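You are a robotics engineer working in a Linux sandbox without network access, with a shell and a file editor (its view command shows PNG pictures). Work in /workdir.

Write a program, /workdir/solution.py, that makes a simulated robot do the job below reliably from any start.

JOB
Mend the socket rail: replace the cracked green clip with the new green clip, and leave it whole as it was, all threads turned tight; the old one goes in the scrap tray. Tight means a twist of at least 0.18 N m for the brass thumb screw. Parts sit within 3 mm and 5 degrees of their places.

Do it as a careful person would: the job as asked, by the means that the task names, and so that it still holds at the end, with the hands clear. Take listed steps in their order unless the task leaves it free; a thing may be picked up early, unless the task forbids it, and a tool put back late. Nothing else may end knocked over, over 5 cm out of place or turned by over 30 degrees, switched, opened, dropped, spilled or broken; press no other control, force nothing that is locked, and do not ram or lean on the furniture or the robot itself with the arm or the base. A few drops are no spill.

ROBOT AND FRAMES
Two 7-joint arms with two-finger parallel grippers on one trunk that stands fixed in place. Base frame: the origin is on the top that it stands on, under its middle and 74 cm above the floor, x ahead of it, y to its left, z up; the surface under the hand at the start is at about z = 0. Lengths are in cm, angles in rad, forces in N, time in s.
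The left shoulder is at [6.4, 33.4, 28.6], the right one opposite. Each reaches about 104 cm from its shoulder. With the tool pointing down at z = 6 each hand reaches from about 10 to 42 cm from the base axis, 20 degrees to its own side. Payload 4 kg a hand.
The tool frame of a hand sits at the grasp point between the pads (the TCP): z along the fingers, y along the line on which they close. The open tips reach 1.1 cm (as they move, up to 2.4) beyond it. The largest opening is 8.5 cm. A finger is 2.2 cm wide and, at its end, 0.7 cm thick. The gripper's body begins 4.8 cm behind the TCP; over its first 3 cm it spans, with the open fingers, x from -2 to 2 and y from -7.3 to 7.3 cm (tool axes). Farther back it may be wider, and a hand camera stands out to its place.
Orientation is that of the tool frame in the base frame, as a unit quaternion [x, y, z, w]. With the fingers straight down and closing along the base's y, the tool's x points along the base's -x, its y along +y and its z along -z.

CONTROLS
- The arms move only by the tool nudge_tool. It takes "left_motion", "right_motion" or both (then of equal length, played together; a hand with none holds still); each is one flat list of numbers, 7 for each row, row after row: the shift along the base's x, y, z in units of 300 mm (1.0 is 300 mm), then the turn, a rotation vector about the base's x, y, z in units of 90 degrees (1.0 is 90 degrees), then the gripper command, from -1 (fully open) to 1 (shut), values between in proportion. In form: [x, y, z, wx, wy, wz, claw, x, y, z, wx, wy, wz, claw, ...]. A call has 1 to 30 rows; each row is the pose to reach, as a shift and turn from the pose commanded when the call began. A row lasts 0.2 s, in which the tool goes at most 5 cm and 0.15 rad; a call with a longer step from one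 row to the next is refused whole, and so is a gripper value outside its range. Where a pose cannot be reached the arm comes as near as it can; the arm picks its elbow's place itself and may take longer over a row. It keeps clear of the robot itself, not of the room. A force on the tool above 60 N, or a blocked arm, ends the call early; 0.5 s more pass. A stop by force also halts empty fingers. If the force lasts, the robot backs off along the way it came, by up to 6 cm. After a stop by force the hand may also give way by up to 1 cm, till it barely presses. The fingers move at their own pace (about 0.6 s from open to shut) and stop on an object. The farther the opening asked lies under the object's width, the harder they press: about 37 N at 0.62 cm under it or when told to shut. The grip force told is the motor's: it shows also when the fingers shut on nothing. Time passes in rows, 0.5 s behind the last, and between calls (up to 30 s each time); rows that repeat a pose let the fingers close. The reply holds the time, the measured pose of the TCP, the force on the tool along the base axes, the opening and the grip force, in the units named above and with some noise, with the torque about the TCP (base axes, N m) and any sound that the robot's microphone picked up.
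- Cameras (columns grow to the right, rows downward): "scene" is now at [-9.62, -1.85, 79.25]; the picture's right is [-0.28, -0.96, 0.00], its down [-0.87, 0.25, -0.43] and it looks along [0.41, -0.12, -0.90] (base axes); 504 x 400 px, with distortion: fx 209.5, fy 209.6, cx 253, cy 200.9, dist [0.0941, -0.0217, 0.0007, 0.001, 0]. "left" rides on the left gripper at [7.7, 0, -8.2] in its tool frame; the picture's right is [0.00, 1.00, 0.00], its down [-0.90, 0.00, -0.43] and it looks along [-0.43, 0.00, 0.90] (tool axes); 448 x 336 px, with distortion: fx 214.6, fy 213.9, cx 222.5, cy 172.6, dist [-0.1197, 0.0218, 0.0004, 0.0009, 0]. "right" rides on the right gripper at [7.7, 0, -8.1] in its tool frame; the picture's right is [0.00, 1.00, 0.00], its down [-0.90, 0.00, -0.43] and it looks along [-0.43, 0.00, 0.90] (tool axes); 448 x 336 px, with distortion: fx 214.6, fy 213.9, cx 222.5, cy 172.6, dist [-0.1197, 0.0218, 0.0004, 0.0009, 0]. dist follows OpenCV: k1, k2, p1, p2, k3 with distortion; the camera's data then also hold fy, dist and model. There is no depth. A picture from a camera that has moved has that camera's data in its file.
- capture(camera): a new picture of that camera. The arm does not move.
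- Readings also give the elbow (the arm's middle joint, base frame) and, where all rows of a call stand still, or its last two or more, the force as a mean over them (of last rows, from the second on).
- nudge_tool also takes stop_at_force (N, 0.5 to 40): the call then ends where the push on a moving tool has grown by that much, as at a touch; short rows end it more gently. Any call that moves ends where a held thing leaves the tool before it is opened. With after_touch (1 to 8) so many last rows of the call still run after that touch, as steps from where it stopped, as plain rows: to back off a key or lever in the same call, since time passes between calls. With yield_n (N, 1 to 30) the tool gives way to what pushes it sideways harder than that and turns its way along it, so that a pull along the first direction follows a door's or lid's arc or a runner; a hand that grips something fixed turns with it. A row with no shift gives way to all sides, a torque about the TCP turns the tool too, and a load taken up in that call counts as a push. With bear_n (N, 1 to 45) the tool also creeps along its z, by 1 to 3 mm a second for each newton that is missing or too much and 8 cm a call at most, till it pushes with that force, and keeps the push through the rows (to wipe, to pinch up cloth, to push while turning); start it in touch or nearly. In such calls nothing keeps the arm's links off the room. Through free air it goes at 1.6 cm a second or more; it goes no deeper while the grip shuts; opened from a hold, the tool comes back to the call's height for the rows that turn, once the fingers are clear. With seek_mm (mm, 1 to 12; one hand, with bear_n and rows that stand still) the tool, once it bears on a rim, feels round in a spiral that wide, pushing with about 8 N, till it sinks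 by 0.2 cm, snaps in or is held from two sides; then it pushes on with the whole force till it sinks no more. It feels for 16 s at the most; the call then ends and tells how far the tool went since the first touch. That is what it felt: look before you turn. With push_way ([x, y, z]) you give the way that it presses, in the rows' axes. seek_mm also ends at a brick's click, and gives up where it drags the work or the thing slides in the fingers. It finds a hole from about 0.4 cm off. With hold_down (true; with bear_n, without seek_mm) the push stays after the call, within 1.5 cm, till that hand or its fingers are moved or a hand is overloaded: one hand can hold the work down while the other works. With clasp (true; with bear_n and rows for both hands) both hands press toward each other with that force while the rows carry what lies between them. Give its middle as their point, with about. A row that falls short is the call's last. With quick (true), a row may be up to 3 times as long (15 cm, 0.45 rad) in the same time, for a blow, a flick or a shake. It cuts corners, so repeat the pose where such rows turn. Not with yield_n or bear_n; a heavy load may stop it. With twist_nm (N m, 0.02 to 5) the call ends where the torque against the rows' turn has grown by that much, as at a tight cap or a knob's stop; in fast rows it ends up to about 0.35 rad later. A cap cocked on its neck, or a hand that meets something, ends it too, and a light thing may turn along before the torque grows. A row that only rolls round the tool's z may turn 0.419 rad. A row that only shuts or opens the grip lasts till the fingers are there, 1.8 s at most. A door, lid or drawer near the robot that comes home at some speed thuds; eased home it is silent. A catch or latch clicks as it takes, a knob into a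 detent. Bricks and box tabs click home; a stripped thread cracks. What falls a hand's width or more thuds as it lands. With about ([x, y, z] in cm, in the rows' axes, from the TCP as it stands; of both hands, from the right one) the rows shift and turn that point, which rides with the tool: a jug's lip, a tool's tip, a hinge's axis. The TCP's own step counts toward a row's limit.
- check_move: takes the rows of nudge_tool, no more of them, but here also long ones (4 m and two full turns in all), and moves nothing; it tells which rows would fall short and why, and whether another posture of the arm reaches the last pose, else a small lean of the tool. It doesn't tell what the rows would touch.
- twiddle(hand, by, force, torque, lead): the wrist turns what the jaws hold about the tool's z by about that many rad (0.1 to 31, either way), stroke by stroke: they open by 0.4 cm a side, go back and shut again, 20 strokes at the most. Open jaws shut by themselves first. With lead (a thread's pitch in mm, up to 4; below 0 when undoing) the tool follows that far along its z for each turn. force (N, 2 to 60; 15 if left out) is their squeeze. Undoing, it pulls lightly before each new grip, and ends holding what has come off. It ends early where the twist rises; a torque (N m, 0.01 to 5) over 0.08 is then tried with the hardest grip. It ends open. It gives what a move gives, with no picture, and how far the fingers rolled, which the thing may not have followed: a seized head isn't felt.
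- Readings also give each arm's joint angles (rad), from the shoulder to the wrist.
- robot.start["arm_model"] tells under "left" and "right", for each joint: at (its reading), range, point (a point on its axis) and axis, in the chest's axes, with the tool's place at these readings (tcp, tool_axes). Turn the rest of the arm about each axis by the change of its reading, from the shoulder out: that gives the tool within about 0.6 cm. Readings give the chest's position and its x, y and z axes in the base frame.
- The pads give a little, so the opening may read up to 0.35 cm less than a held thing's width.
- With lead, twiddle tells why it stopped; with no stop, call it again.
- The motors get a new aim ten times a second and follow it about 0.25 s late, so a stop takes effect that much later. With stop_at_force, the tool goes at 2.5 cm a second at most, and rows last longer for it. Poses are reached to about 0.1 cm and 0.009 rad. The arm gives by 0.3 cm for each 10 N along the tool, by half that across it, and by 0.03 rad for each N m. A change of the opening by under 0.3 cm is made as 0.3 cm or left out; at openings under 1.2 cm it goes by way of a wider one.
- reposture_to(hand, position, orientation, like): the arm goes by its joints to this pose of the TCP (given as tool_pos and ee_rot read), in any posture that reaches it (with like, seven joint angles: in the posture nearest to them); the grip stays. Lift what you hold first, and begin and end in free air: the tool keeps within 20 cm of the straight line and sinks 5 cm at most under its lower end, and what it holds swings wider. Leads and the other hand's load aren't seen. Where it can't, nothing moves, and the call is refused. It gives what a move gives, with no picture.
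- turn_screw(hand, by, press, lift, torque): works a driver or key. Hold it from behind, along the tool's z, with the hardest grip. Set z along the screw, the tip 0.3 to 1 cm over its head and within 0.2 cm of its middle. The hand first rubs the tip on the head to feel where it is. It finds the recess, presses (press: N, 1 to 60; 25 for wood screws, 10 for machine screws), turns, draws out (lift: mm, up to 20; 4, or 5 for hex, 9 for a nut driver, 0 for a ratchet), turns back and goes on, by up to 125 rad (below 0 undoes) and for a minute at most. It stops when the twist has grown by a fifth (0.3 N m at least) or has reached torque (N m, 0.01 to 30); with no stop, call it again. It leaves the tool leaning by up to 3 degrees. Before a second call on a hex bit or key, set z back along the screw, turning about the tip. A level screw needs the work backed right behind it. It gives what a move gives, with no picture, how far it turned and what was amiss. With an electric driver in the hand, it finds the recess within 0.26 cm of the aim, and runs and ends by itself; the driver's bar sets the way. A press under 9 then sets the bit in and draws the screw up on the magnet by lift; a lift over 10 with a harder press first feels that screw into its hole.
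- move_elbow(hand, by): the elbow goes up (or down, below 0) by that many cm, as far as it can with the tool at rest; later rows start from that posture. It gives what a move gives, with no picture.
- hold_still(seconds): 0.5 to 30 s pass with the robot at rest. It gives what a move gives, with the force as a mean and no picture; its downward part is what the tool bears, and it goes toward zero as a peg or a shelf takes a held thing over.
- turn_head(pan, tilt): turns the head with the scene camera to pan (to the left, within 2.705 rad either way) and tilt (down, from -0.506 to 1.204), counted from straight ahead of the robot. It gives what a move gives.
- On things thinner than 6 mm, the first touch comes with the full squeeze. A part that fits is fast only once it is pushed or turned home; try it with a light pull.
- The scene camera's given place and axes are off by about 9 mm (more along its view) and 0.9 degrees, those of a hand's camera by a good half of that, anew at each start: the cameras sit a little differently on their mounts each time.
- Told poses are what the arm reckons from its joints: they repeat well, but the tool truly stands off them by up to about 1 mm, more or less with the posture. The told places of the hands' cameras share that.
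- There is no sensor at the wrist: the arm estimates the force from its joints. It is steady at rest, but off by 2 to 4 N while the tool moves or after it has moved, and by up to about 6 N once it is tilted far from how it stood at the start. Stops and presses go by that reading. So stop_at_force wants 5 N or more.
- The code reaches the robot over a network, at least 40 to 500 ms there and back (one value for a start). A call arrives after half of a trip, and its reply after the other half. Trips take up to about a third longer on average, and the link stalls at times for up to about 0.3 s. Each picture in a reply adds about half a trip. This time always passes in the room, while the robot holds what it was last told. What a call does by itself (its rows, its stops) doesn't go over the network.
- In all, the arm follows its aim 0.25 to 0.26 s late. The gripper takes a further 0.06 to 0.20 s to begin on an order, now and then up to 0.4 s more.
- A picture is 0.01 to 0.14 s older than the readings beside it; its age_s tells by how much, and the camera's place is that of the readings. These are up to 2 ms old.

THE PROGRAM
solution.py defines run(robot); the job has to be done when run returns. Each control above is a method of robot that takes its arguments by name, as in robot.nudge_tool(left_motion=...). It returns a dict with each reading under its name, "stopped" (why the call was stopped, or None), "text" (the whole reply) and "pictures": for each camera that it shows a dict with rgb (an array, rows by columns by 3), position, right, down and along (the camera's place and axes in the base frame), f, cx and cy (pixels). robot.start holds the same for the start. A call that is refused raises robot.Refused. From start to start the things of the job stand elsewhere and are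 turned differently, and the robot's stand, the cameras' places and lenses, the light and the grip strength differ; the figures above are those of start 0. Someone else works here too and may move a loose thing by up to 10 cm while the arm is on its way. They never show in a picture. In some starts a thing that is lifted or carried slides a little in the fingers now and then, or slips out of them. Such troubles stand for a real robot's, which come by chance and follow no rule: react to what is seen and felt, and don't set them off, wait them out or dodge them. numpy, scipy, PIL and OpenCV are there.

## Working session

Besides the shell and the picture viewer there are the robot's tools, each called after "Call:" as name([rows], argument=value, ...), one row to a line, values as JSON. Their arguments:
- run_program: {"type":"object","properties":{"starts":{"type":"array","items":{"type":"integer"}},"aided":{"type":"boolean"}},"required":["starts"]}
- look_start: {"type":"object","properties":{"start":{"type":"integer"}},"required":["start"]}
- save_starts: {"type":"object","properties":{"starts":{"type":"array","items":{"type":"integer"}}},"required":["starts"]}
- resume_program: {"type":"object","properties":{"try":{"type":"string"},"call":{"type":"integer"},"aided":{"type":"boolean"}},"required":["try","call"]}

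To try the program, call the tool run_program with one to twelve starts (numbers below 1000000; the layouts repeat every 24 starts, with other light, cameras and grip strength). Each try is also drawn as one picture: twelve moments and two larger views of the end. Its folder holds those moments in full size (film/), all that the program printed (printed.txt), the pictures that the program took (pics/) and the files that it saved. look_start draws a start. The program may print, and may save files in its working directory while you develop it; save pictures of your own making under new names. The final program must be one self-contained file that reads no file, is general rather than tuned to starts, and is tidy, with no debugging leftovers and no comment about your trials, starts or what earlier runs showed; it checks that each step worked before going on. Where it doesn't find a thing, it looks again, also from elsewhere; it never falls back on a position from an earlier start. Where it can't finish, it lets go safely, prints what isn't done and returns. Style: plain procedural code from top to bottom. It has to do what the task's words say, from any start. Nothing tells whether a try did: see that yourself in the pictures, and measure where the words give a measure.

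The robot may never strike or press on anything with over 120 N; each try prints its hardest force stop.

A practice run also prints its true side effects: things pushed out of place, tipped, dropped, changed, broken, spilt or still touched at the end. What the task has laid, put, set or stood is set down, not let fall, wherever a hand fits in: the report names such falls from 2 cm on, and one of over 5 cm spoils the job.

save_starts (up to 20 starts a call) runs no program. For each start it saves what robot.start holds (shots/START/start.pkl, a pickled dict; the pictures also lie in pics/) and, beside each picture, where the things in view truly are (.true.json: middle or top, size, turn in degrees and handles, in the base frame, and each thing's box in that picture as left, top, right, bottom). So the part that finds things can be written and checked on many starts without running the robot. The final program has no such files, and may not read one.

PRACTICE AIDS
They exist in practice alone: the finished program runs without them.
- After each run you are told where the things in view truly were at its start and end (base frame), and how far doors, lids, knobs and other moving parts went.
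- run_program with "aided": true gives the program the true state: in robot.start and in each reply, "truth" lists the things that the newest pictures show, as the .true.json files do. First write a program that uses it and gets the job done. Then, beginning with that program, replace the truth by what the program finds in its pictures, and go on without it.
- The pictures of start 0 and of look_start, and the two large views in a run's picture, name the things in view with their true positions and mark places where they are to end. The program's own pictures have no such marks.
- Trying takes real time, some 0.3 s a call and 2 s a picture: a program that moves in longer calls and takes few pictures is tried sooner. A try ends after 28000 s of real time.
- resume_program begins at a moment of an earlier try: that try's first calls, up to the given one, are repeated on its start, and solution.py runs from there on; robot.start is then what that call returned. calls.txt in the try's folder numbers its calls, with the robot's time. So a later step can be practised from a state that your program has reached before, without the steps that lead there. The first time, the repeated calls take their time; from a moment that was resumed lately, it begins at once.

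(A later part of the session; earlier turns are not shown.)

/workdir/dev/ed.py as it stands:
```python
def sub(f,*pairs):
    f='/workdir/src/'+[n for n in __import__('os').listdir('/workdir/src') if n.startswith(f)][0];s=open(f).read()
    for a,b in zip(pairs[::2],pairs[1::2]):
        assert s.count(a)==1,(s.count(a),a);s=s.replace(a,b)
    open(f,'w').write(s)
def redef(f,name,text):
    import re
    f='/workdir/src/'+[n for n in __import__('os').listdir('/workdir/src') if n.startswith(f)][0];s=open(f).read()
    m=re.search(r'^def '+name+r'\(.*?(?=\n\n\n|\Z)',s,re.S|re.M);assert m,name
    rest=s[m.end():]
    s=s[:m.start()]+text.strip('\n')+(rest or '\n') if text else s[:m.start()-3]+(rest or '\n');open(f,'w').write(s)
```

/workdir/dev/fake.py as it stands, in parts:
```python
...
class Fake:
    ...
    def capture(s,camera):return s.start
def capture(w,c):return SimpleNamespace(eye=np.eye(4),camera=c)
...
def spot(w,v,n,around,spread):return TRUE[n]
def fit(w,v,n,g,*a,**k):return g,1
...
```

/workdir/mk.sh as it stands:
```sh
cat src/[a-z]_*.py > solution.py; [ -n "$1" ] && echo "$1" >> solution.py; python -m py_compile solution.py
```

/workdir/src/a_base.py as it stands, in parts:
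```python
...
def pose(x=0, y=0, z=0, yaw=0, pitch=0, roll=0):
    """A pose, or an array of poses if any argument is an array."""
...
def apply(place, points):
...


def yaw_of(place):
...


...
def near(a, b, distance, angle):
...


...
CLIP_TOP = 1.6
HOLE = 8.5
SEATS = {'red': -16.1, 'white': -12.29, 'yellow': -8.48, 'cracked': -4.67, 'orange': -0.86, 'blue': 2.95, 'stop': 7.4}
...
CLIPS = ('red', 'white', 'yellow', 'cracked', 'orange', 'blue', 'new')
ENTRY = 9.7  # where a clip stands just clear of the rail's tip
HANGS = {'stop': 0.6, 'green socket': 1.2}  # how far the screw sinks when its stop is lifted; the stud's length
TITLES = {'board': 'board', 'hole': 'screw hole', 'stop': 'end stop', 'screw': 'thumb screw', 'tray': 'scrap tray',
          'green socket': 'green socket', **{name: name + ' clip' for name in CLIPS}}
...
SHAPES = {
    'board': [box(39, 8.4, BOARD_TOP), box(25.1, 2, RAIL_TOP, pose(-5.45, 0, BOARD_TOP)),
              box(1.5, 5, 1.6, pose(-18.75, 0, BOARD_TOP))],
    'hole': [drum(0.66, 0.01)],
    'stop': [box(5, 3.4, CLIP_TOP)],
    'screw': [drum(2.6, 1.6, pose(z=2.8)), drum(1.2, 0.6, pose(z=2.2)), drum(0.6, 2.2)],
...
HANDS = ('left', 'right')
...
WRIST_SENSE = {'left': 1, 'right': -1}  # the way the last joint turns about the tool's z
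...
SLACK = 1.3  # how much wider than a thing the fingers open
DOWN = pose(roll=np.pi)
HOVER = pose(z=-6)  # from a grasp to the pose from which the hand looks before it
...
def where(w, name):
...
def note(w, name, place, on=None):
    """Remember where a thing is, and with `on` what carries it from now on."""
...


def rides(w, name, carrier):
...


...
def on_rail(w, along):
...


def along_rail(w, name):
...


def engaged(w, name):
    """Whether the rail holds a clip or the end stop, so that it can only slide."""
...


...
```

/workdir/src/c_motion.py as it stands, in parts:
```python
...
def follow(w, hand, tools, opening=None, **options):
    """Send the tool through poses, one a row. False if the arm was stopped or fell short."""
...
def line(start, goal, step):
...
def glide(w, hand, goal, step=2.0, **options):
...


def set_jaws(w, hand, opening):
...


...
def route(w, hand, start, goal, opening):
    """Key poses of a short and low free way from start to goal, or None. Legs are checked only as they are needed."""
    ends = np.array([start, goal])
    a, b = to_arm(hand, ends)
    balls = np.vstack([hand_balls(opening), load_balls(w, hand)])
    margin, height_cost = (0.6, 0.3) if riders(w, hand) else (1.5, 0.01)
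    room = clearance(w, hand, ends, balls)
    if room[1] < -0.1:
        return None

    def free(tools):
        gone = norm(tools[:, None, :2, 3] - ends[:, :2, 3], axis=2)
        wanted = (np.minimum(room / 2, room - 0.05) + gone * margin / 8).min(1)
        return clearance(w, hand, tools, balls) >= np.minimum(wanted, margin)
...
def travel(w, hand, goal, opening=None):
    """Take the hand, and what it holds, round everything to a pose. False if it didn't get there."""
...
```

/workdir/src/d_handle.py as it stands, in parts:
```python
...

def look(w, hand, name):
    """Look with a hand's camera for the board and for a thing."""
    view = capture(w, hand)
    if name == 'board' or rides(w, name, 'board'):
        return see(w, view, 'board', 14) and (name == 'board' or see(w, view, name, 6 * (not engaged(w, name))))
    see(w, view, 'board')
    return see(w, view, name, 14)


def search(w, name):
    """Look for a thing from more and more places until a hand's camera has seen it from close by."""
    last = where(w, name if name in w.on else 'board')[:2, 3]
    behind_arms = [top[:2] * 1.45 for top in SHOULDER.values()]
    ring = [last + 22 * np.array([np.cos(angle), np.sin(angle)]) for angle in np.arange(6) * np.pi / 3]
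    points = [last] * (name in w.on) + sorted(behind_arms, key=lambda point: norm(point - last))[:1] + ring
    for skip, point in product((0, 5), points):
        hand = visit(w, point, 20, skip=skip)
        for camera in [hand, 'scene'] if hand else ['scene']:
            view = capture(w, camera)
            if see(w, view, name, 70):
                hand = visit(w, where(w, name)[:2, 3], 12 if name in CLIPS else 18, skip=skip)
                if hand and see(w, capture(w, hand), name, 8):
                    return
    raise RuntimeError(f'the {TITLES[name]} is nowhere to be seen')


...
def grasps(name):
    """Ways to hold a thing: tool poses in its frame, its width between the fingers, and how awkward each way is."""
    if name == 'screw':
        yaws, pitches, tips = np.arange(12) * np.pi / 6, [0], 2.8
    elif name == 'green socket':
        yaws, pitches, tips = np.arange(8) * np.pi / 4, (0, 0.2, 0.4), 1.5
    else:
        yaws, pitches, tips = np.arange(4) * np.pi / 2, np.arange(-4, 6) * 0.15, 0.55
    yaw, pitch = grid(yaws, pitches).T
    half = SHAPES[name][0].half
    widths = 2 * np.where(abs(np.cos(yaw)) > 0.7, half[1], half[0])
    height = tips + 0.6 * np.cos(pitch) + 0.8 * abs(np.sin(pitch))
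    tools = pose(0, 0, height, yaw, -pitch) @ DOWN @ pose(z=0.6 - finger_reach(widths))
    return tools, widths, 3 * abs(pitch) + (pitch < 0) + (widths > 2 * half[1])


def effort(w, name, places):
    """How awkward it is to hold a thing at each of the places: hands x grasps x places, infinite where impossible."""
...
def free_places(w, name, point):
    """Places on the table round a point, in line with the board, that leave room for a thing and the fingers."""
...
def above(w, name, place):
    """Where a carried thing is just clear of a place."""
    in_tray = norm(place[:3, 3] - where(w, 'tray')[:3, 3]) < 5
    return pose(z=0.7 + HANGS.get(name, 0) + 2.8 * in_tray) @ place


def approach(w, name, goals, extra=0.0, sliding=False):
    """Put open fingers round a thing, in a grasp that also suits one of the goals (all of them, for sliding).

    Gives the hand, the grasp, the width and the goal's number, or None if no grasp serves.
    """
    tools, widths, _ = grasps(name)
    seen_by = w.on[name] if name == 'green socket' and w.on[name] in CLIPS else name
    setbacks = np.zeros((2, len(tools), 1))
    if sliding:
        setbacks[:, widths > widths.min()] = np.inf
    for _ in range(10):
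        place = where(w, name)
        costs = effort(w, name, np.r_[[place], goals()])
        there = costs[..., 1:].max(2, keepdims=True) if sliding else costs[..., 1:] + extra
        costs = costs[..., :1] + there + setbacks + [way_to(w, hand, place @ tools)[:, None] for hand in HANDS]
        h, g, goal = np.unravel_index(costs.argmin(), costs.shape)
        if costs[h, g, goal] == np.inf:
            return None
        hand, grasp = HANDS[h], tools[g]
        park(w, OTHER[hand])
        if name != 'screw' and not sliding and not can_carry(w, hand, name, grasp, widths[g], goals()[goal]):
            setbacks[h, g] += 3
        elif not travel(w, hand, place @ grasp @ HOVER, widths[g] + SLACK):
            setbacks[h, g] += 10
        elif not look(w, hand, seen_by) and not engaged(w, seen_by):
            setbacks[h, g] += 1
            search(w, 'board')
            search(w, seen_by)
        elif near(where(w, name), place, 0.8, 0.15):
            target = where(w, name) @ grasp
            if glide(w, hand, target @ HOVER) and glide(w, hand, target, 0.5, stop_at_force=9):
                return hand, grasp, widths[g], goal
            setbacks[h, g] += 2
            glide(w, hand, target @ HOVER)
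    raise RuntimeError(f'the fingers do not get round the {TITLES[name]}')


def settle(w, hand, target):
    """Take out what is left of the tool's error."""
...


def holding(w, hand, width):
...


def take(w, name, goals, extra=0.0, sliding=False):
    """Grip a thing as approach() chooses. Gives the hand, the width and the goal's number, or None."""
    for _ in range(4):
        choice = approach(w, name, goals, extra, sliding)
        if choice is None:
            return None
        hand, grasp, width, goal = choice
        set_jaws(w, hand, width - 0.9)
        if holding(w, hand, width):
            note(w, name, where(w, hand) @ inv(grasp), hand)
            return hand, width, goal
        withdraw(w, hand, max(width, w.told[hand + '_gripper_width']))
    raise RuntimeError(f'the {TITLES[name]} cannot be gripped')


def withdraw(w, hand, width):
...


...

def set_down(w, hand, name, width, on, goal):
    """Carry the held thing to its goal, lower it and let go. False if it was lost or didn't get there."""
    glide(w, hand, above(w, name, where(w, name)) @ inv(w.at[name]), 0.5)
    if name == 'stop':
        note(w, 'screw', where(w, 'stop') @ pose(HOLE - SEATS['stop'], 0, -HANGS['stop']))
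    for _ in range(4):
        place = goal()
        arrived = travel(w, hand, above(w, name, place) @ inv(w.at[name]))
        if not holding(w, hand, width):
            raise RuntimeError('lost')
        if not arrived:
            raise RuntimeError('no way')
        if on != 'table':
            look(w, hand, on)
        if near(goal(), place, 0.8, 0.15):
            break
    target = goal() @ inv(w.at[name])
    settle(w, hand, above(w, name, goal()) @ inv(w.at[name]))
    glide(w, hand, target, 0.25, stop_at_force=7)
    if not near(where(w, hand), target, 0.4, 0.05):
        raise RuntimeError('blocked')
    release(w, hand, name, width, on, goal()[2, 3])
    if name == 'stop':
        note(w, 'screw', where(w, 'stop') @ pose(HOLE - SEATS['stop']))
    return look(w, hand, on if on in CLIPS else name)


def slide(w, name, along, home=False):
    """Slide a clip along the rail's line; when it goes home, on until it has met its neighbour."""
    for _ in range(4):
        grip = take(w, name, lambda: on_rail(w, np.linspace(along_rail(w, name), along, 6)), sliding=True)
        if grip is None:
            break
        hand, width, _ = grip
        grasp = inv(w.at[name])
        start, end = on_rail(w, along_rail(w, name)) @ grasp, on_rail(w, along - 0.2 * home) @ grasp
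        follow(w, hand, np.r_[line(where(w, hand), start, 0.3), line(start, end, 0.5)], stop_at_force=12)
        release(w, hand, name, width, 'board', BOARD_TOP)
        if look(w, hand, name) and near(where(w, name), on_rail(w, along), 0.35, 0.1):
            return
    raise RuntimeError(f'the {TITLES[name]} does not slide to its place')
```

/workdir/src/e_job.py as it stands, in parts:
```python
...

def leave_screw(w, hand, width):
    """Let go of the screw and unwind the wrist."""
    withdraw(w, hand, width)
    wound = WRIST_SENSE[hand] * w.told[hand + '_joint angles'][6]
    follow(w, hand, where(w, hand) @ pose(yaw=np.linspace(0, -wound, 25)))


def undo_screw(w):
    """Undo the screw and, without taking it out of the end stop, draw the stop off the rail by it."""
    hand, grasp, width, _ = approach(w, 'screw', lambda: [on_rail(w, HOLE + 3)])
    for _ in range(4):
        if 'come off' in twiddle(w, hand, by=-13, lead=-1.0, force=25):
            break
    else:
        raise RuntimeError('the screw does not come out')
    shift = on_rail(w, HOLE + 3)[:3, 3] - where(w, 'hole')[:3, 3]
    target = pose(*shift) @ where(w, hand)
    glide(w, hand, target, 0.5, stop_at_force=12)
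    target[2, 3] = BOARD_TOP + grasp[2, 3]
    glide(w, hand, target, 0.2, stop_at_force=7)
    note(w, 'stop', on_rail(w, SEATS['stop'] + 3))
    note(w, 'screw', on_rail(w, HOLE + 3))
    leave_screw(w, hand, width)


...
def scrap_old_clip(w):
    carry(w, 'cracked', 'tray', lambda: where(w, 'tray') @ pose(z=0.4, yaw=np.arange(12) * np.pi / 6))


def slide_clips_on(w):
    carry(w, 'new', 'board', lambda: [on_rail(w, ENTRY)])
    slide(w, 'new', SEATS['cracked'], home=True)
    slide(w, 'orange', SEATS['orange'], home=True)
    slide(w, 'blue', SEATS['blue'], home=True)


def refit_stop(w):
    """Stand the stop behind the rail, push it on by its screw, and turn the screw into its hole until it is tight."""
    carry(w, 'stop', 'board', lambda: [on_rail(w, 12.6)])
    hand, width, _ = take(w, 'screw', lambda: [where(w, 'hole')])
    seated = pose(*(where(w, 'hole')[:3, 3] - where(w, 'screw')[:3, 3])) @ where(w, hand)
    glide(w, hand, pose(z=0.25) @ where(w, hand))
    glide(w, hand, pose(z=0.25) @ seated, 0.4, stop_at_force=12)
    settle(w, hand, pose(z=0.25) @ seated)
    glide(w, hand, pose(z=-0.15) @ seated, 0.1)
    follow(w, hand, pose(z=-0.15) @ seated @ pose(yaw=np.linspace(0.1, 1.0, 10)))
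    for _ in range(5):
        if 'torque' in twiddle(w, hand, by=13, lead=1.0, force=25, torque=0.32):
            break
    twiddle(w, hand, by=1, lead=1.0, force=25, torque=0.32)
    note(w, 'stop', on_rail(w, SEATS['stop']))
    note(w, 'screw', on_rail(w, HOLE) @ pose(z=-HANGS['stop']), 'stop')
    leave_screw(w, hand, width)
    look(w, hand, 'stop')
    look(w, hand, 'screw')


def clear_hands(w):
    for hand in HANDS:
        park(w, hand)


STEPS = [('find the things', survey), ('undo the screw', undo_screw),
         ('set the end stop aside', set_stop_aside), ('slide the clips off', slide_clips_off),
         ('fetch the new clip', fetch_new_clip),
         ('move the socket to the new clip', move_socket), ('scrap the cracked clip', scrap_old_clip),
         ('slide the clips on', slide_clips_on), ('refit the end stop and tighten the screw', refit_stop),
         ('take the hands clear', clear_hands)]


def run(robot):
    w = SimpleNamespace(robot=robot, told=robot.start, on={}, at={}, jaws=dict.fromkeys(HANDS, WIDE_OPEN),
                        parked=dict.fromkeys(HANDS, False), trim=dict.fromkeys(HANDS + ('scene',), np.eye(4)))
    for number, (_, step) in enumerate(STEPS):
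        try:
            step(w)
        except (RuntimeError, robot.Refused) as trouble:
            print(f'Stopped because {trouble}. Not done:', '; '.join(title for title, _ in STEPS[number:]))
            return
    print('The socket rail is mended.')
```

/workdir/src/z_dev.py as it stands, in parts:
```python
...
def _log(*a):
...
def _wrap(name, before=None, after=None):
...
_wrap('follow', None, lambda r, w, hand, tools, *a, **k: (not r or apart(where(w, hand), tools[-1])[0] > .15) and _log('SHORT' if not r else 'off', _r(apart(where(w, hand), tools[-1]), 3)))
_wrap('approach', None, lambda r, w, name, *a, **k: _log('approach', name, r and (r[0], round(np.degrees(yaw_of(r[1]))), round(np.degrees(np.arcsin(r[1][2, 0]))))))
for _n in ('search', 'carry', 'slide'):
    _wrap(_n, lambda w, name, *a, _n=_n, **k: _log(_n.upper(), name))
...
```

```bash
cd /workdir && grep -h 'see.* screw' runs/016_start{1,8,13,15}/log.txt | awk '{printf "%s:%s ", $1, $NF}'; grep -h 'approach stop' runs/016_*/log.txt | cut -c21- | sort | uniq -c | tr '\n' ' '; python - <<'E'
exec(open('dev/ed.py').read())
sub('a_',"ENTRY = 9.7","""PARTS = (*CLIPS, 'stop', 'green socket')
TOPS = {'table': 0, 'board': BOARD_TOP, 'tray': 0.4, **dict.fromkeys(CLIPS, CLIP_TOP)}
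ENTRY = 9.7""")
redef('d_','see','''
def ground(w, place):
    """What a loose part at this place rests on."""
    for name in ('board', 'tray'):
        if name in w.on and all(abs(inv(where(w, name)) @ place)[:2, 3] < SHAPES[name][0].half[:2]):
            return name
    return 'table'


def resting(w, place, on):
    return pose(*place[:2, 3], where(w, on)[2, 3] + TOPS[on], yaw_of(place))


def see(w, view, name, spread=0):
    """Update where a thing is from a view: close to where it was, or else within `spread`. False if it isn't seen."""
    around, on = where(w, name if name in w.on else 'board'), None
    place, support = fit(w, view, name, around) if name in w.on else (None, 0)
    if spread and support < 0.8:
        to_beat = support + 0.1
        for level in (0, BOARD_TOP) if name in PARTS else [around[2, 3]]:
            guess = spot(w, view, name, pose(*around[:2, 3], level, yaw_of(around)), spread)
            for turn in () if guess is None else (0, np.pi / 2) if name in CLIPS else (0,):
                below = ground(w, guess) if name in PARTS else None
                found, match = fit(w, view, name, (resting(w, guess, below) if below else guess) @ pose(yaw=turn), 0.8)
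                if match > max(support, to_beat):
                    place, support, on = found, match, below
    if support < (0.4 if name in ('leaflet', 'cracked', 'tray') else 0.55):
        return False
    if place[:3, 0] @ around[:3, 0] < 0 and name != 'leaflet':
        place = place @ pose(yaw=np.pi)
    note(w, name, place, on)
    return True
''')
redef('d_','look','''
def look(w, hand, name):
    """Look with a hand's camera for the board, with its screw hole as a landmark, and for a thing."""
    view = capture(w, hand)
    if see(w, view, 'board'):
        hole, support = fit(w, view, 'hole', where(w, 'hole'))
        if support > 0.7:
            note(w, 'board', pose(*(hole - where(w, 'hole'))[:3, 3]) @ where(w, 'board'))
    elif rides(w, name, 'board'):
        return False
    return name == 'board' or see(w, view, name, 0 if engaged(w, name) or name == 'tray' else 14)
''')
sub('d_','''until a hand's camera has seen it from close by."""''','''until a hand's camera has seen it from close by; gives that view."""''',
'''                if hand and see(w, capture(w, hand), name, 8):
                    return
''','''                view = capture(w, hand or 'scene')
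                if hand and see(w, view, name, 12):
                    return view
''',
"+ (widths > 2 * half[1])","+ (widths > 2 * half[1]) * (6 if name == 'stop' else 1)",
'''    seen_by = w.on[name] if name == 'green socket' and w.on[name] in CLIPS else name
    setbacks = np.zeros((2, len(tools), 1))
''','''    landmark = w.on[name] if w.on[name] in CLIPS else name
    setbacks, board_checked = np.zeros((2, len(tools), 1)), False
''','''        elif not look(w, hand, seen_by) and not engaged(w, seen_by):
            setbacks[h, g] += 1
            search(w, 'board')
            search(w, seen_by)
''','''        elif not look(w, hand, landmark) and not (board_checked and engaged(w, landmark)):
            search(w, 'board')
            board_checked = True
            if not engaged(w, landmark):
                setbacks[h, g] += 1
                search(w, landmark)
''',"    for _ in range(10):\n        place","    for _ in range(14):\n        place",
'''    in_tray = norm(place[:3, 3] - where(w, 'tray')[:3, 3]) < 5
    return pose(z=0.7 + HANGS.get(name, 0) + 2.8 * in_tray) @ place''','''    return pose(z=1.1 + HANGS.get(name, 0) + 2.6 * (ground(w, place) == 'tray')) @ place''',
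'''        withdraw(w, hand, max(width, w.told[hand + '_gripper_width']))
''','''        withdraw(w, hand, max(width, w.told[hand + '_gripper_width']))
        see(w, search(w, 'board'), name, 20)
''')
sub('c_',"(0.6, 0.3) if riders","(1.0, 0.3) if riders")
redef('d_','release','''
def release(w, hand, name, width, on):
    """Let go of a thing that now rests on `on`, and back off."""
    note(w, name, resting(w, where(w, name), on), on)
    if name == 'stop':
        note(w, 'screw', where(w, 'stop') @ pose(HOLE - SEATS['stop']))
    withdraw(w, hand, width)
''')
redef('d_','carry','''
def lower(w, hand, name, place):
    """Lower the held thing until it rests on a place; a socket feels about for its stud. False if it stays high."""
    shifts = [(0, 0), (0.35, 0), (-0.35, 0), (0, 0.35), (0, -0.35), (0.7, 0), (-0.7, 0)]
    for shift in shifts if name == 'green socket' else shifts[:1]:
        offset = pose(*apply(pose(yaw=yaw_of(where(w, hand))), [(*shift, 0)])[0])
        start, target = (offset @ each @ inv(w.at[name]) for each in (above(w, name, place), place))
        settle(w, hand, start)
        glide(w, hand, target, 0.25, stop_at_force=7)
        if near(where(w, hand), target, 0.8 if name == 'green socket' else 1.2, 0.05):
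            return True
        glide(w, hand, start, 0.5)
    return False


def set_down(w, hand, name, width, on, goal):
    """Carry the held thing to its goal on `on` and let go. Failing that, put it back, or find it if it has fallen."""
    origin, came_from = where(w, name), 'cracked' if name == 'green socket' else ground(w, where(w, name))
    glide(w, hand, above(w, name, origin) @ inv(w.at[name]), 0.5)
    if name == 'stop':
        note(w, 'screw', where(w, 'stop') @ pose(HOLE - SEATS['stop'], 0, -HANGS['stop']))
    for _ in range(3):
        place = goal()
        arrived = holding(w, hand, width) and travel(w, hand, above(w, name, place) @ inv(w.at[name]))
        if arrived and holding(w, hand, width) and (on == 'table' or look(w, hand, on)):
            if near(goal(), place, 0.8, 0.15) and lower(w, hand, name, goal()) and holding(w, hand, width):
                release(w, hand, name, width, on)
                return look(w, hand, on if on in CLIPS else name) and w.on[name] == on
    if holding(w, hand, width):
        if not travel(w, hand, above(w, name, origin) @ inv(w.at[name])) or not lower(w, hand, name, origin):
            raise RuntimeError(f'the {TITLES[name]} cannot be set down')
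        release(w, hand, name, width, came_from)
        search(w, 'board' if on == 'table' else on)
    else:
        release(w, hand, name, width, ground(w, where(w, name)))
        search(w, name)
    return False


def carry(w, name, on, goals, extra=0.0):
    """Lift a thing and set it down on `on` at the handiest of the goals, by way of the table if need be."""
    for _ in range(8):
        support, targets = on, goals
        grip = take(w, name, goals, extra)
        if grip is None:
            relays, distance = free_places(w, name, (where(w, name) + goals()[0])[:3, 3] / 2)
            onward = (effort(w, name, relays) + (effort(w, name, goals()) + extra).min(2, keepdims=True)).min((0, 1))
            support, targets = 'table', lambda: relays
            grip = take(w, name, targets, onward + distance / 20)
        if grip is None:
            break
        hand, width, goal = grip
        if set_down(w, hand, name, width, support, lambda: targets()[goal]) and targets is goals:
            return hand
    raise RuntimeError(f'the {TITLES[name]} cannot be brought to its place')
''')
s=open('src/d_handle.py').read()
a=s.rindex('def set_down');b=s.index('def slide');open('src/d_handle.py','w').write(s[:a]+s[b:])
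redef('d_','slide','''
def slide(w, name, along):
    """Slide a clip along the rail's line, and check that the board has not simply come along."""
    for _ in range(4):
        grip = take(w, name, lambda: on_rail(w, np.linspace(along_rail(w, name), along, 6)), sliding=True)
        if grip is None:
            break
        hand, width, _ = grip
        start, end = on_rail(w, np.array([along_rail(w, name), along])) @ inv(w.at[name])
        follow(w, hand, np.r_[line(where(w, hand), start, 0.3), line(start, end, 0.5)], stop_at_force=12)
        left_at = resting(w, where(w, name), 'board')
        release(w, hand, name, width, 'board')
        if not look(w, hand, name):
            search(w, 'board')
            note(w, name, left_at)
        if near(where(w, name), on_rail(w, along), 0.4, 0.1):
            return
    raise RuntimeError(f'the {TITLES[name]} does not slide to its place')
''')
redef('e_','twiddle','''
def twiddle(w, hand, by, **limit):
    """Turn the screw between the fingers. Gives the reason for a stop, if there was one."""
    w.told = w.robot.twiddle(hand=hand, by=by, lead=float(np.sign(by)), force=25, **limit)
    w.jaws[hand] = w.told[hand + '_gripper_width'] - SQUEEZE * (w.told[hand + '_grip_force'] > 5)
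    return w.told['stopped'] or ''


def unscrew(w, hand, width):
    """Turn the screw out of its thread. It is free, and stays held, once a light pull leaves the board behind."""
    for _ in range(3):
        if 'come off' in twiddle(w, hand, -2) or 'come off' in twiddle(w, hand, -THREAD, torque=TIGHT / 2):
            return
        start = where(w, hand)
        set_jaws(w, hand, width - SQUEEZE)
        glide(w, hand, pose(z=0.55) @ start, 0.1)
        if holding(w, hand, width) and w.told[hand + '_ft_force'][2] > -4.7:
            return
        glide(w, hand, start, 0.1)
    raise RuntimeError('the thumb screw does not come out')


def screw_in(w, hand):
    """Turn the screw in. True if it ran the length of its thread and then stands firm against the twist."""
    turned = 0
    for by in (THREAD, THREAD / 2, 1):
        firm = 'torque' in twiddle(w, hand, by, torque=TIGHT)
        turned += w.told['fingers rolled']
        if firm and w.told['fingers rolled'] < 0.3:
            return turned > 0.75 * THREAD
    return False
''')
redef('e_','leave_screw','''
def take_screw(w, along):
    grip = take(w, 'screw', lambda: [on_rail(w, along)])
    if grip is None:
        raise RuntimeError('the thumb screw is out of reach')
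    return grip[:2]


def push_screw(w, hand, along):
    """Slide the end stop along the rail by the held screw, and lower the screw's tip to the board."""
    target = pose(*on_rail(w, along)[:3, 3], yaw_of(where(w, hand))) @ grasps('screw')[0][0]
    target[:3, :3] = pose(yaw=yaw_of(where(w, hand)), roll=np.pi)[:3, :3]
    glide(w, hand, pose(z=target[2, 3] + 0.3 - where(w, hand)[2, 3]) @ where(w, hand))
    glide(w, hand, pose(z=0.3) @ target, 0.4, stop_at_force=12)
    glide(w, hand, pose(z=-0.1) @ target, 0.1)


def leave_screw(w, hand, width, along, depth=0.0):
    """Let go of the screw, which stands there in the end stop, and unwind the wrist."""
    note(w, 'stop', on_rail(w, along - HOLE + SEATS['stop']))
    note(w, 'screw', on_rail(w, along) @ pose(z=-depth), 'stop')
    withdraw(w, hand, width)
    wound = WRIST_SENSE[hand] * w.told[hand + '_joint angles'][6]
    follow(w, hand, where(w, hand) @ pose(yaw=np.linspace(0, -wound, 25)))
''')
redef('e_','undo_screw','''
def undo_screw(w):
    """Undo the screw and, without taking it out of the end stop, draw the stop off the rail by it."""
    hand, width = take_screw(w, HOLE + 3)
    unscrew(w, hand, width)
    push_screw(w, hand, HOLE + 3)
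    leave_screw(w, hand, width, HOLE + 3)
    see(w, search(w, 'board'), 'stop', 6)
    if engaged(w, 'stop'):
        raise RuntimeError('the end stop does not come off the rail')
''')
redef('e_','slide_clips_on','''
def slide_clips_on(w):
    carry(w, 'new', 'board', lambda: [on_rail(w, ENTRY)])
    for name, seat in (('new', 'cracked'), ('orange', 'orange'), ('blue', 'blue')):
        slide(w, name, SEATS[seat])
''')
redef('e_','refit_stop','''
def refit_stop(w):
    """Stand the end stop behind the rail. If the screw leans in it, lifting the stop once more sets it upright."""
    for _ in range(3):
        hand = carry(w, 'stop', 'board', lambda: [on_rail(w, 12.6)])
        if look(w, hand, 'screw') and norm(w.at['screw'][:2, 3] - (HOLE - SEATS['stop'], 0)) < 0.35:
            return


def tighten_screw(w):
    """Push the end stop home by its screw, and turn the screw into its hole until it is tight."""
    for along in (HOLE - 0.05, HOLE - 0.3, HOLE + 0.2):
        hand, width = take_screw(w, along)
        push_screw(w, hand, along)
        follow(w, hand, where(w, hand) @ pose(z=0.15, yaw=np.linspace(0.1, 1, 10)))
        if screw_in(w, hand):
            leave_screw(w, hand, width, HOLE, HANGS['stop'])
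            return
        unscrew(w, hand, width)
        push_screw(w, hand, HOLE + 1)
        leave_screw(w, hand, width, HOLE + 1)
    raise RuntimeError('the thumb screw does not take its thread')


def check_rail(w):
    seats = {'new': SEATS['cracked'], 'orange': SEATS['orange'], 'blue': SEATS['blue'], 'screw': HOLE}
    view = search(w, 'board')
    for name, along in seats.items():
        if not see(w, view, name):
            search(w, name)
        if norm((where(w, name) - on_rail(w, along))[:2, 3]) > 0.6:
            raise RuntimeError(f'the {TITLES[name]} is not in its place')
''')
s=open('src/e_job.py').read()
a=s.index('STEPS = [');b=s.index('def run')
s=s[:a]+'''def let_go(w):
    """Set down whatever a hand still holds, right where it is, and lift the hand off it."""
    for hand in HANDS:
        if w.told[hand + '_grip_force'] > 8:
            glide(w, hand, pose(z=2.2 - where(w, hand)[2, 3]) @ where(w, hand), 0.3, stop_at_force=7)
        if where(w, hand)[2, 3] < 9:
            withdraw(w, hand, w.told[hand + '_gripper_width'])


STEPS = [('find the things', survey), ('undo the thumb screw', undo_screw), ('set the end stop aside', set_stop_aside),
         ('slide the clips off', slide_clips_off), ('fetch the new clip', fetch_new_clip),
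         ('move the socket to the new clip', move_socket), ('scrap the cracked clip', scrap_old_clip),
         ('slide the clips on', slide_clips_on), ('put the end stop back', refit_stop),
         ('tighten the thumb screw', tighten_screw), ('check the rail', check_rail),
         ('take the hands clear', clear_hands)]


'''+s[b:]
open('src/e_job.py','w').write(s)
sub('e_',"STEPS[number:]))\n            return","STEPS[number:]))\n            let_go(w)\n            return","pose(z=0.4, yaw","pose(z=TOPS['tray'], yaw",
"""    target = pose(*on_rail(w, along)[:3, 3], yaw_of(where(w, hand))) @ grasps('screw')[0][0]
    target[:3, :3] = pose(yaw=yaw_of(where(w, hand)), roll=np.pi)[:3, :3]
""","""    target = pose(*on_rail(w, along)[:3, 3], yaw_of(where(w, hand))) @ grasps('screw')[0][0]
""")
sub('a_',"DOWN = pose","SQUEEZE = 0.9  # how much narrower than a thing they are told to close\nDOWN = pose","TITLES =","THREAD = 31  # how far the screw turns in its thread\nTIGHT = 0.32  # N m; well over the twist that the job asks for, since the wrist only estimates it\nTITLES =")
sub('d_',"width - 0.9","width - SQUEEZE")
E
bash mk.sh; cat dev/fake.py | head -70
```

```text
66.6:0 593.9:0 794.9:0 62.1:0 680.4:0 872.3:0 48.0:0 507.0:0 705.2:0 59.2:0 602.6:0 782.5:0       1  ('left', 0, 0)       1  ('left', 180, 0)       1  ('right', 0, 0)       7  ('right', 180, 0)       2  ('right', 180, 17) # kinematic dry run of the planning, without pictures or physics
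exec(open('/workdir/dev/env.py').read())
C=pickle.load(open('/workdir/dev/coarse.pkl','rb'));L=pickle.load(open('/workdir/dev/layouts.pkl','rb'))
class Fake:
    class Refused(Exception):pass
    def __init__(s,n):s.start=start_of(n);s.st=dict(s.start);s.st['stopped']=None;s.t=0
    def nudge_tool(s,**k):
        for h in HANDS:
            if h+'_motion' in k:
                r=np.reshape(k[h+'_motion'],(-1,7));R=Rotation.from_rotvec(np.r_[[[0,0,0]],r[:,3:6]]*np.pi/2)
                assert len(r)<=30 and norm(np.diff(np.r_[[[0,0,0]],r[:,:3]],axis=0),axis=1).max()*30<=5 and (R[1:]*R[:-1].inv()).magnitude().max()<=.15 and abs(r[:,6]).max()<=1
                s.st[h+'_tool_pos']=s.st[h+'_tool_pos']+r[-1,:3]*30;s.st[h+'_ee_rot']=(R[-1]*Rotation.from_quat(s.st[h+'_ee_rot'])).as_quat()
                o=(1-r[-1,6])*4.25;s.st[h+'_gripper_width']=o+.9*(o<3);s.st[h+'_grip_force']=30*(o<3);s.t+=len(r)*.2+.8
                T=where(SimpleNamespace(told=s.st),h);W=T[:3,3]-WRIST*T[:3,2]-SHOULDER[h];d=norm(W);e=np.arcsin(W[2]/d)+np.arccos(min(1,(UPPER_ARM**2+d*d-FOREARM**2)/2/UPPER_ARM/d))
                s.st[h+'_elbow']=SHOULDER[h]+UPPER_ARM*np.r_[W[:2]/norm(W[:2])*np.cos(e),np.sin(e)]
        return dict(s.st)
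    def twiddle(s,hand,by,**k):
        s.st[hand+'_gripper_width']=2.6 if by<0 else 3.4;s.st[hand+'_grip_force']=20*(by<0)
        if by<0:s.st[hand+'_tool_pos']=s.st[hand+'_tool_pos']+[0,0,.9]
        return dict(s.st,stopped='come off' if by<0 else 'torque',text='the fingers rolled %.1f rad'%(33 if abs(by)>2 else 0))
    def capture(s,camera):return s.start
def capture(w,c):return SimpleNamespace(eye=np.eye(4),camera=c)
def calibrate(*a):return True
def tint(*a):return np.zeros((2,2))
def project(v,P):return P[...,:2]*0
def spot(w,v,n,around,spread):return TRUE[n]
def fit(w,v,n,g,*a,**k):return g,1
_take=take
def take(w,n,*a,**k):
    r=_take(w,n,*a,**k)
    if r is None:LOG.append(n[:3]+':NONE')
    else:
        G=inv(w.at[n]);LOG.append('%s:%s%d/%d'%(n[:3],r[0][0].upper(),round(np.degrees(yaw_of(G))),round(np.degrees(np.arcsin(G[2,0])))))
    return r
_route=route
def route(w,h,a,b,balls):
    r=_route(w,h,a,b,balls)
    if r is None:LOG.append('NOROUTE-'+sys._getframe(2).f_code.co_name)
    elif riders(w,h) and sys._getframe(1).f_code.co_name=='travel':
        n=[k for k in w.on if w.on[k]==h][0];p=(inv(where(w,'board'))@b@w.at[n])[:2,3];LOG.append('(z%.0f>%.0f,%.0f)'%(r[:,2].max()-a[2,3]+where(w,n)[2,3],*p))
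    return r
if __name__=='__main__':
  for s in map(int,sys.argv[1:]):
    l=L[s%24];rg=np.random.default_rng(s);TRUE=dict(board=pose(*l['c'],0,l['yaw']),new=pose(*l['clip'],0,l['clipyaw']));D=TRUE['board']@inv(C[s%24]['board']);TRUE['leaflet']=D@C[s%24]['leaflet'];TRUE['tray']=D@C[s%24].get('tray',pose(*l['tray'],0,-.8))
    LOG=[];r=Fake(s%24);t=time.time();print(s,end=' ');run(r);print('   ',*LOG,'sim',round(r.t),'cpu',round(time.time()-t),flush=True)
```

```bash
cd /workdir && python - <<'E'
exec(open('dev/ed.py').read())
sub('d_',"    Gives the hand, the grasp, the width and the goal's number, or None if no grasp serves.","    Gives the grip: its hand, grasp and width, the goal's number, and what the thing is on. None if no grasp serves.",
"                return hand, grasp, widths[g], goal","                return SimpleNamespace(name=name, hand=hand, grasp=grasp, width=widths[g], goal=goal, on=w.on[name])")
redef('d_','holding','''
def holding(w, grip):
    return abs(w.told[grip.hand + '_gripper_width'] - grip.width) < 0.35 and w.told[grip.hand + '_grip_force'] > 8
''')
redef('d_','take','''
def take(w, name, goals, extra=0.0, sliding=False):
    """Grip a thing as approach() chooses. Gives the grip, or None."""
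    for _ in range(4):
        grip = approach(w, name, goals, extra, sliding)
        if grip is None:
            return None
        set_jaws(w, grip.hand, grip.width - SQUEEZE)
        if holding(w, grip):
            note(w, name, where(w, grip.hand) @ inv(grip.grasp), grip.hand)
            return grip
        withdraw(w, grip.hand, max(grip.width, w.told[grip.hand + '_gripper_width']))
        see(w, search(w, 'board'), name, 20)
    raise RuntimeError(f'the {TITLES[name]} cannot be gripped')
''')
redef('d_','release','''
def release(w, grip, on):
    """Let go of a thing that now rests on `on`, and back off."""
    note(w, grip.name, resting(w, where(w, grip.name), on), on)
    if grip.name == 'stop':
        note(w, 'screw', where(w, 'stop') @ pose(HOLE - SEATS['stop']))
    withdraw(w, grip.hand, grip.width)
''')
redef('d_','lower','''
def lower(w, grip, place):
    """Lower the held thing until it rests on a place; a socket feels about for its stud. False if it stays high."""
    shifts, leeway = [(0, 0)], 1.2
    if grip.name == 'green socket':
        shifts, leeway = [(0, 0), (0.35, 0), (-0.35, 0), (0, 0.35), (0, -0.35), (0.7, 0), (-0.7, 0)], 0.8
    for x, y in shifts:
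        aim = place @ pose(*apply(pose(yaw=yaw_of(grip.grasp)), [(x, y, 0)])[0])
        settle(w, grip.hand, above(w, grip.name, aim) @ grip.grasp)
        glide(w, grip.hand, aim @ grip.grasp, 0.25, stop_at_force=7)
        if near(where(w, grip.name), aim, leeway, 0.05):
            return True
        glide(w, grip.hand, above(w, grip.name, aim) @ grip.grasp, 0.5)
    return False
''')
redef('d_','set_down','''
def set_down(w, grip, on, goal):
    """Carry the held thing to its goal on `on` and let go. Failing that, put it back, or find it if it has fallen."""
    hand, name, origin = grip.hand, grip.name, where(w, grip.name)

    def bring_over(place):
        return holding(w, grip) and travel(w, hand, above(w, name, place) @ grip.grasp) and holding(w, grip)

    glide(w, hand, above(w, name, origin) @ grip.grasp, 0.5)
    if name == 'stop':
        note(w, 'screw', where(w, 'stop') @ pose(HOLE - SEATS['stop'], 0, -HANGS['stop']))
    for _ in range(3):
        place = goal()
        if bring_over(place) and (on == 'table' or look(w, hand, on)) and near(goal(), place, 0.8, 0.15):
            if lower(w, grip, goal()) and holding(w, grip):
                release(w, grip, on)
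                return look(w, hand, on if on in CLIPS else name) and w.on[name] == on
    if bring_over(origin) and lower(w, grip, origin):
        release(w, grip, grip.on)
        search(w, 'board' if on == 'table' else on)
    elif holding(w, grip):
        raise RuntimeError(f'the {TITLES[name]} cannot be set down')
    else:
        release(w, grip, ground(w, where(w, name)))
        search(w, name)
    return False
''')
sub('d_','''        hand, width, goal = grip
        if set_down(w, hand, name, width, support, lambda: targets()[goal]) and targets is goals:
            return hand
''','''        if set_down(w, grip, support, lambda: targets()[grip.goal]) and targets is goals:
            return grip.hand
''','''        hand, width, _ = grip
        start, end = on_rail(w, np.array([along_rail(w, name), along])) @ inv(w.at[name])
        follow(w, hand, np.r_[line(where(w, hand), start, 0.3), line(start, end, 0.5)], stop_at_force=12)
''','''        start, end = on_rail(w, np.array([along_rail(w, name), along])) @ grip.grasp
        follow(w, grip.hand, np.r_[line(where(w, grip.hand), start, 0.3), line(start, end, 0.5)], stop_at_force=12)
''','''        release(w, hand, name, width, 'board')
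        if not look(w, hand, name):''','''        release(w, grip, 'board')
        if not look(w, grip.hand, name):''')
redef('e_','unscrew','''
def unscrew(w, grip):
    """Turn the screw out of its thread. It is free, and stays held, once a light pull leaves the board behind."""
    hand = grip.hand
    for _ in range(3):
        if 'come off' in twiddle(w, hand, -2) or 'come off' in twiddle(w, hand, -THREAD, torque=TIGHT / 2):
            return
        start = where(w, hand)
        set_jaws(w, hand, grip.width - SQUEEZE)
        glide(w, hand, pose(z=0.55) @ start, 0.1)
        if holding(w, grip) and w.told[hand + '_ft_force'][2] > -4.7:
            return
        glide(w, hand, start, 0.1)
    raise RuntimeError('the thumb screw does not come out')
''')
redef('e_','leave_screw','''
def leave_screw(w, grip, along, depth=0.0):
    """Let go of the screw, which stands there in the end stop, and unwind the wrist."""
    note(w, 'stop', on_rail(w, along - HOLE + SEATS['stop']))
    note(w, 'screw', on_rail(w, along) @ pose(z=-depth), 'stop')
    withdraw(w, grip.hand, grip.width)
    wound = WRIST_SENSE[grip.hand] * w.told[grip.hand + '_joint angles'][6]
    follow(w, grip.hand, where(w, grip.hand) @ pose(yaw=np.linspace(0, -wound, 25)))
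''')
sub('e_',"return grip[:2]","return grip",'''    hand, width = take_screw(w, HOLE + 3)
    unscrew(w, hand, width)
    push_screw(w, hand, HOLE + 3)
    leave_screw(w, hand, width, HOLE + 3)
''','''    grip = take_screw(w, HOLE + 3)
    unscrew(w, grip)
    note(w, 'board', pose(*(where(w, 'screw') - where(w, 'hole'))[:2, 3]) @ where(w, 'board'))
    push_screw(w, grip.hand, HOLE + 3)
    leave_screw(w, grip, HOLE + 3)
''')
redef('e_','tighten_screw','''
def tighten_screw(w):
    """Push the end stop home by its screw, and turn the screw into its hole until it is tight."""
    for along in (HOLE - 0.05, HOLE - 0.3, HOLE + 0.2):
        grip = take_screw(w, along)
        push_screw(w, grip.hand, along)
        follow(w, grip.hand, where(w, grip.hand) @ pose(z=0.15, yaw=np.linspace(0.1, 1, 10)))
        if screw_in(w, grip.hand):
            leave_screw(w, grip, HOLE, HANGS['stop'])
            return
        unscrew(w, grip)
        push_screw(w, grip.hand, HOLE + 1)
        leave_screw(w, grip, HOLE + 1)
    raise RuntimeError('the thumb screw does not take its thread')
''')
s=open('dev/fake.py').read()
s=s.replace("text='the fingers rolled %.1f rad'%(33 if abs(by)>2 else 0))","**{'fingers rolled':31*(by>20)})").replace("r[0][0].upper()","r.hand[0].upper()")
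open('dev/fake.py','w').write(s)
sub('z_',"(r[0], round(np.degrees(yaw_of(r[1]))), round(np.degrees(np.arcsin(r[1][2, 0]))))","(r.hand, round(np.degrees(yaw_of(r.grasp))), round(np.degrees(np.arcsin(r.grasp[2, 0]))))",
"for _n in ('search'","_wrap('holding', None, lambda r, w, grip: r or _log('NOTHELD', grip.name, w.told[grip.hand + '_gripper_width']))\nfor _n in ('search'")
E
bash mk.sh; cat fk.sh; timeout 560 bash fk.sh 2>&1 | cut -c1-330 | grep -v '^    ' | tr '\n' ' '
```

```text
export OMP_NUM_THREADS=1 OPENBLAS_NUM_THREADS=1; python dev/fake.py $(seq 0 11) > /tmp/f1.txt 2>&1 & python dev/fake.py $(seq 12 23) > /tmp/f2.txt 2>&1; wait; cat /tmp/f1.txt /tmp/f2.txt | sed 's/Not done.*//; s/The socket rail is mended.//' | paste - - | cut -c1-300
0 	    scr:L0/0 sto:L0/0 (z4>15,9) blu:L0/0 ora:L0/0 cra:L0/0 new:L0/0 (z7>6,9) gre:L0/0 (z6>6,9) cra:L0/34 (z7>35,11) new:L0/0 (z5>10,0) new:L0/0 ora:L0/0 blu:L0/0 sto:L0/0 (z4>13,0) scr:L0/0 sim 388 cpu 9 1 	    scr:R60/0 sto:R180/0 (z4>18,-9) blu:R180/0 ora:R180/0 cra:R180/0 new:L0/0 (z5>6,9) gre:L0/11 (z6>6,9) cra:R0/0 (z6>33,-7) new:R0/0 (z5>10,-0) new:R0/0 ora:R0/0 blu:R0/0 sto:R0/0 (z4>13,-0) scr:R0/0 sim 410 cpu 7 2 	    scr:R30/0 sto:R180/0 (z4>18,-9) blu:R180/0 ora:R180/9 cra:R180/17 new:L0/0 (z4>-0,-9) gre:L0/11 (z6>0,-9) cra:R0/0 (z6>31,-9) new:L0/9 (z5>10,0) new:L0/17 ora:L0/17 blu:R0/0 sto:R0/0 (z4>13,-0) scr:R0/0 sim 417 cpu 6 3 	    scr:R180/0 sto:R180/0 (z4>18,-9) blu:R-180/9 ora:R180/9 cra:R180/17 new:L180/0 (z2>3,-9) gre:L180/0 (z6>3,-9) cra:R180/0 (z6>24,-20) new:R180/0 (z5>10,-0) new:R180/17 ora:R-180/9 blu:R-180/9 sto:R180/0 (z4>13,0) scr:R180/0 sim 391 cpu 5 4 	    NOROUTE-visit NOROUTE-visit NOROUTE-visit scr:L-60/0 sto:L0/0 (z4>12,9) blu:L0/0 ora:L0/0 cra:L0/0 new:L0/0 (z9>12,-9) gre:L0/0 (z6>12,-9) cra:R180/17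 (z9>46,-4) new:L0/0 (z5>10,0) new:L0/0 ora:L0/0 blu:L0/0 sto:L0/0 (z4>13,0) scr:L0/0 sim 405 cpu 12 5 	    NOROUTE-<genexpr> scr:L60/0 sto:L0/0 (z4>18,9) blu:R180/0 ora:R180/0 cra:R180/0 NOROUTE-<genexpr> new:L180/-17 (z7>9,9) gre:L135/0 (z6>9,9) cra:L180/0 (z7>39,-3) new:L0/0 (z3>10,0) new:R180/0 ora:R180/0 blu:R180/0 sto:R180/0 (z4>13,0) scr:R180/0 NOROUTE-<genexpr> sim 457 cpu 38 6 	    scr:R60/0 sto:R180/0 (z4>18,9) blu:R180/9 ora:R180/17 cra:L0/9 new:L0/0 (z3>6,9) gre:L0/11 (z6>6,9) cra:R0/0 (z6>34,-5) new:R0/0 (z5>10,-0) new:L0/9 ora:L0/17 blu:L0/26 sto:L0/17 (z4>13,-0) scr:R30/0 sim 426 cpu 11 7 	    scr:R30/0 sto:R0/0 (z4>18,-9) blu:R0/0 ora:R0/0 cra:R0/0 new:L0/0 (z2>-0,9) gre:L0/11 (z6>-0,9) cra:R0/0 (z5>21,-26) new:R0/0 (z5>10,0) new:R0/0 ora:R0/0 blu:R0/0 sto:R0/0 (z4>13,-0) scr:R0/0 sim 415 cpu 6 8 	    NOROUTE-<genexpr> scr:R150/0 sto:R180/0 (z4>18,-9) blu:R180/9 ora:R180/17 cra:R180/26 NOROUTE-<genexpr> new:L180/-34 (z1>3,-9) gre:R180/11 (z6>3,-9) cra:R180/9 (z7>53,-14) new:R180/0 (z5>10,0) new:R180/17 ora:R180/17 blu:R180/9 sto:R180/0 (z4>13,0) scr:R180/0 NOROUTE-<genexpr> sim 413 cpu 23 9 	    scr:R-150/0 sto:R180/0 (z4>18,-9) blu:R180/9 ora:R-180/17 cra:L180/0 new:L180/0 (z1>3,-9) gre:L180/0 (z6>3,-9) cra:R180/0 (z7>31,-9) new:R180/9 (z5>10,0) new:L180/0 ora:L180/0 blu:L180/0 sto:R180/0 (z4>13,0) scr:R180/0 NOROUTE-visit sim 409 cpu 5 10 	    scr:R30/0 sto:R0/0 (z4>18,-9) blu:R0/0 ora:R0/0 cra:L0/9 new:L180/0 (z2>6,9) gre:R45/0 (z6>6,9) cra:R0/0 (z6>29,-15) new:R0/0 (z5>10,0) new:R180/9 ora:R180/0 blu:R180/0 sto:R0/0 (z4>13,-0) scr:R0/0 sim 438 cpu 6 11 	    scr:L-60/0 sto:L0/0 (z4>12,9) blu:L0/9 ora:L0/0 cra:L0/0 new:L-90/17 (z2>6,-9) gre:L-135/0 (z6>6,-9) cra:R0/0 (z6>32,-1) new:L0/0 (z5>10,-0) new:L0/0 ora:L0/9 blu:L0/9 sto:L0/0 (z4>13,-0) scr:L0/0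 sim 400 cpu 5 12 	    scr:R-150/0 sto:R0/0 (z4>18,9) blu:L0/26 ora:L0/17 cra:L0/9 new:L0/0 (z2>6,-9) gre:L0/11 (z6>6,-9) cra:R0/0 (z4>33,13) new:L0/9 (z5>10,-0) new:L0/9 ora:L0/17 blu:L0/26 sto:L0/26 (z4>13,-0) scr:R60/0 sim 419 cpu 4 13 	    scr:L-60/0 sto:R180/0 (z4>15,-9) blu:R180/0 ora:R180/0 cra:R180/9 new:R180/17 (z1>6,-9) gre:R180/0 (z6>6,-9) cra:R180/0 (z7>29,-8) new:R180/0 (z5>10,-0) new:R180/9 ora:R180/0 blu:R180/0 sto:R180/0 (z4>13,0) scr:R180/0 sim 384 cpu 4 14 	    scr:L-60/0 sto:L0/0 (z4>18,9) blu:L0/0 ora:R180/0 cra:R180/0 new:L180/0 (z7>6,9) gre:L180/0 (z6>6,9) cra:L180/0 (z6>34,4) new:L0/0 (z5>10,-0) new:R180/0 ora:R180/0 blu:R180/0 sto:R180/0 (z4>13,0) scr:R180/0 sim 444 cpu 13 15 	    scr:L-90/0 sto:L0/0 (z4>18,9) blu:L0/0 ora:L0/0 cra:R180/0 new:R180/0 (z1>6,-9) gre:R180/0 (z6>6,-9) cra:L0/0 (z6>30,-4) new:L180/0 (z5>10,-0) new:L180/0 ora:L180/0 blu:L180/0 sto:L180/0 (z4>13,0) scr:L180/0 sim 412 cpu 7 16 	    scr:R-150/0 sto:R180/0 (z4>15,-9) blu:R-180/9 ora:R180/17 cra:L180/0 new:L180/0 (z1>0,-9) gre:L135/0 (z6>0,-9) cra:R180/0 (z7>29,-8) new:L180/0 (z5>10,0) new:L180/0 ora:L180/0 blu:L180/0 sto:R180/0 (z4>13,-0) scr:R180/0 NOROUTE-visit sim 406 cpu 4 17 	    scr:L180/0 sto:R0/0 (z4>18,-9) blu:R0/0 ora:L0/9 cra:L0/0 new:L0/0 (z2>6,9) gre:L0/0 (z6>6,9) cra:R0/0 (z4>27,-23) new:R0/0 (z5>10,0) new:L0/0 ora:L0/9 blu:L0/17 sto:R0/0 (z4>13,0) scr:R0/0 NOROUTE-visit sim 437 cpu 5 18 	    NOROUTE-<genexpr> scr:R180/0 sto:R180/0 (z4>18,9) blu:R180/0 ora:R180/0 cra:R180/0 NOROUTE-<genexpr> new:L0/9 (z7>6,9) gre:L-45/11 (z6>6,9) cra:L180/9 (z4>38,9) new:R180/0 (z5>10,-0) new:R180/0 ora:R180/0 blu:R180/0 sto:R180/0 (z4>13,-0) scr:R180/0 NOROUTE-<genexpr> sim 457 cpu 41 19 	    scr:R30/0 sto:R0/0 (z4>18,9) blu:R0/-26 ora:R0/-26 cra:R0/-26 new:L0/0 (z2>9,9) gre:L-45/11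 (z6>9,9) cra:R0/0 (z6>35,0) new:R0/0 (z5>10,0) new:R0/-26 ora:R0/-26 blu:R0/-17 sto:R0/0 (z4>13,-0) scr:R0/0 sim 418 cpu 7 20 	    scr:R30/0 sto:R0/0 (z4>18,-9) blu:R0/-17 ora:R0/-17 cra:L0/9 new:L180/0 (z7>6,9) gre:L-45/11 (z6>6,9) cra:R0/0 (z4>33,-1) new:R0/0 (z5>10,0) new:L0/9 ora:L0/17 blu:R0/-17 sto:R0/0 (z4>13,0) scr:R0/0 sim 441 cpu 15 21 	    NOROUTE-visit NOROUTE-visit scr:R30/0 NOROUTE-visit sto:R0/0 (z4>18,9) blu:R0/-17 ora:L0/9 cra:L0/0 new:L-90/0 (z3>6,9) gre:L-135/0 (z6>6,9) cra:R0/0 (z4>34,-11) new:R0/0 (z5>10,0) new:L0/0 ora:L0/9 blu:L0/17 sto:L0/9 (z4>13,0) scr:R30/0 sim 452 cpu 4 22 	    scr:R30/0 sto:R0/0 (z4>18,-9) blu:R0/0 ora:L0/9 cra:L0/9 new:L180/-9 (z4>6,9) gre:L-45/11 (z6>6,9) cra:R0/0 (z6>27,-20) new:R0/0 (z5>10,-0) new:L0/9 ora:L0/17 blu:L0/17 sto:R0/0 (z4>13,0) scr:R0/0 sim 445 cpu 9 23 	    scr:R60/0 sto:R180/0 (z4>18,9) blu:R180/0 ora:R180/0 cra:R180/0 new:R180/-34 (z7>9,9) gre:R135/0 (z6>9,9) cra:R180/0 (z6>36,-5) new:R0/0 (z4>10,0) new:R0/0 ora:R0/0 blu:R0/0 sto:R0/0 (z4>13,0) scr:R0/0 sim 403 cpu 8 
```

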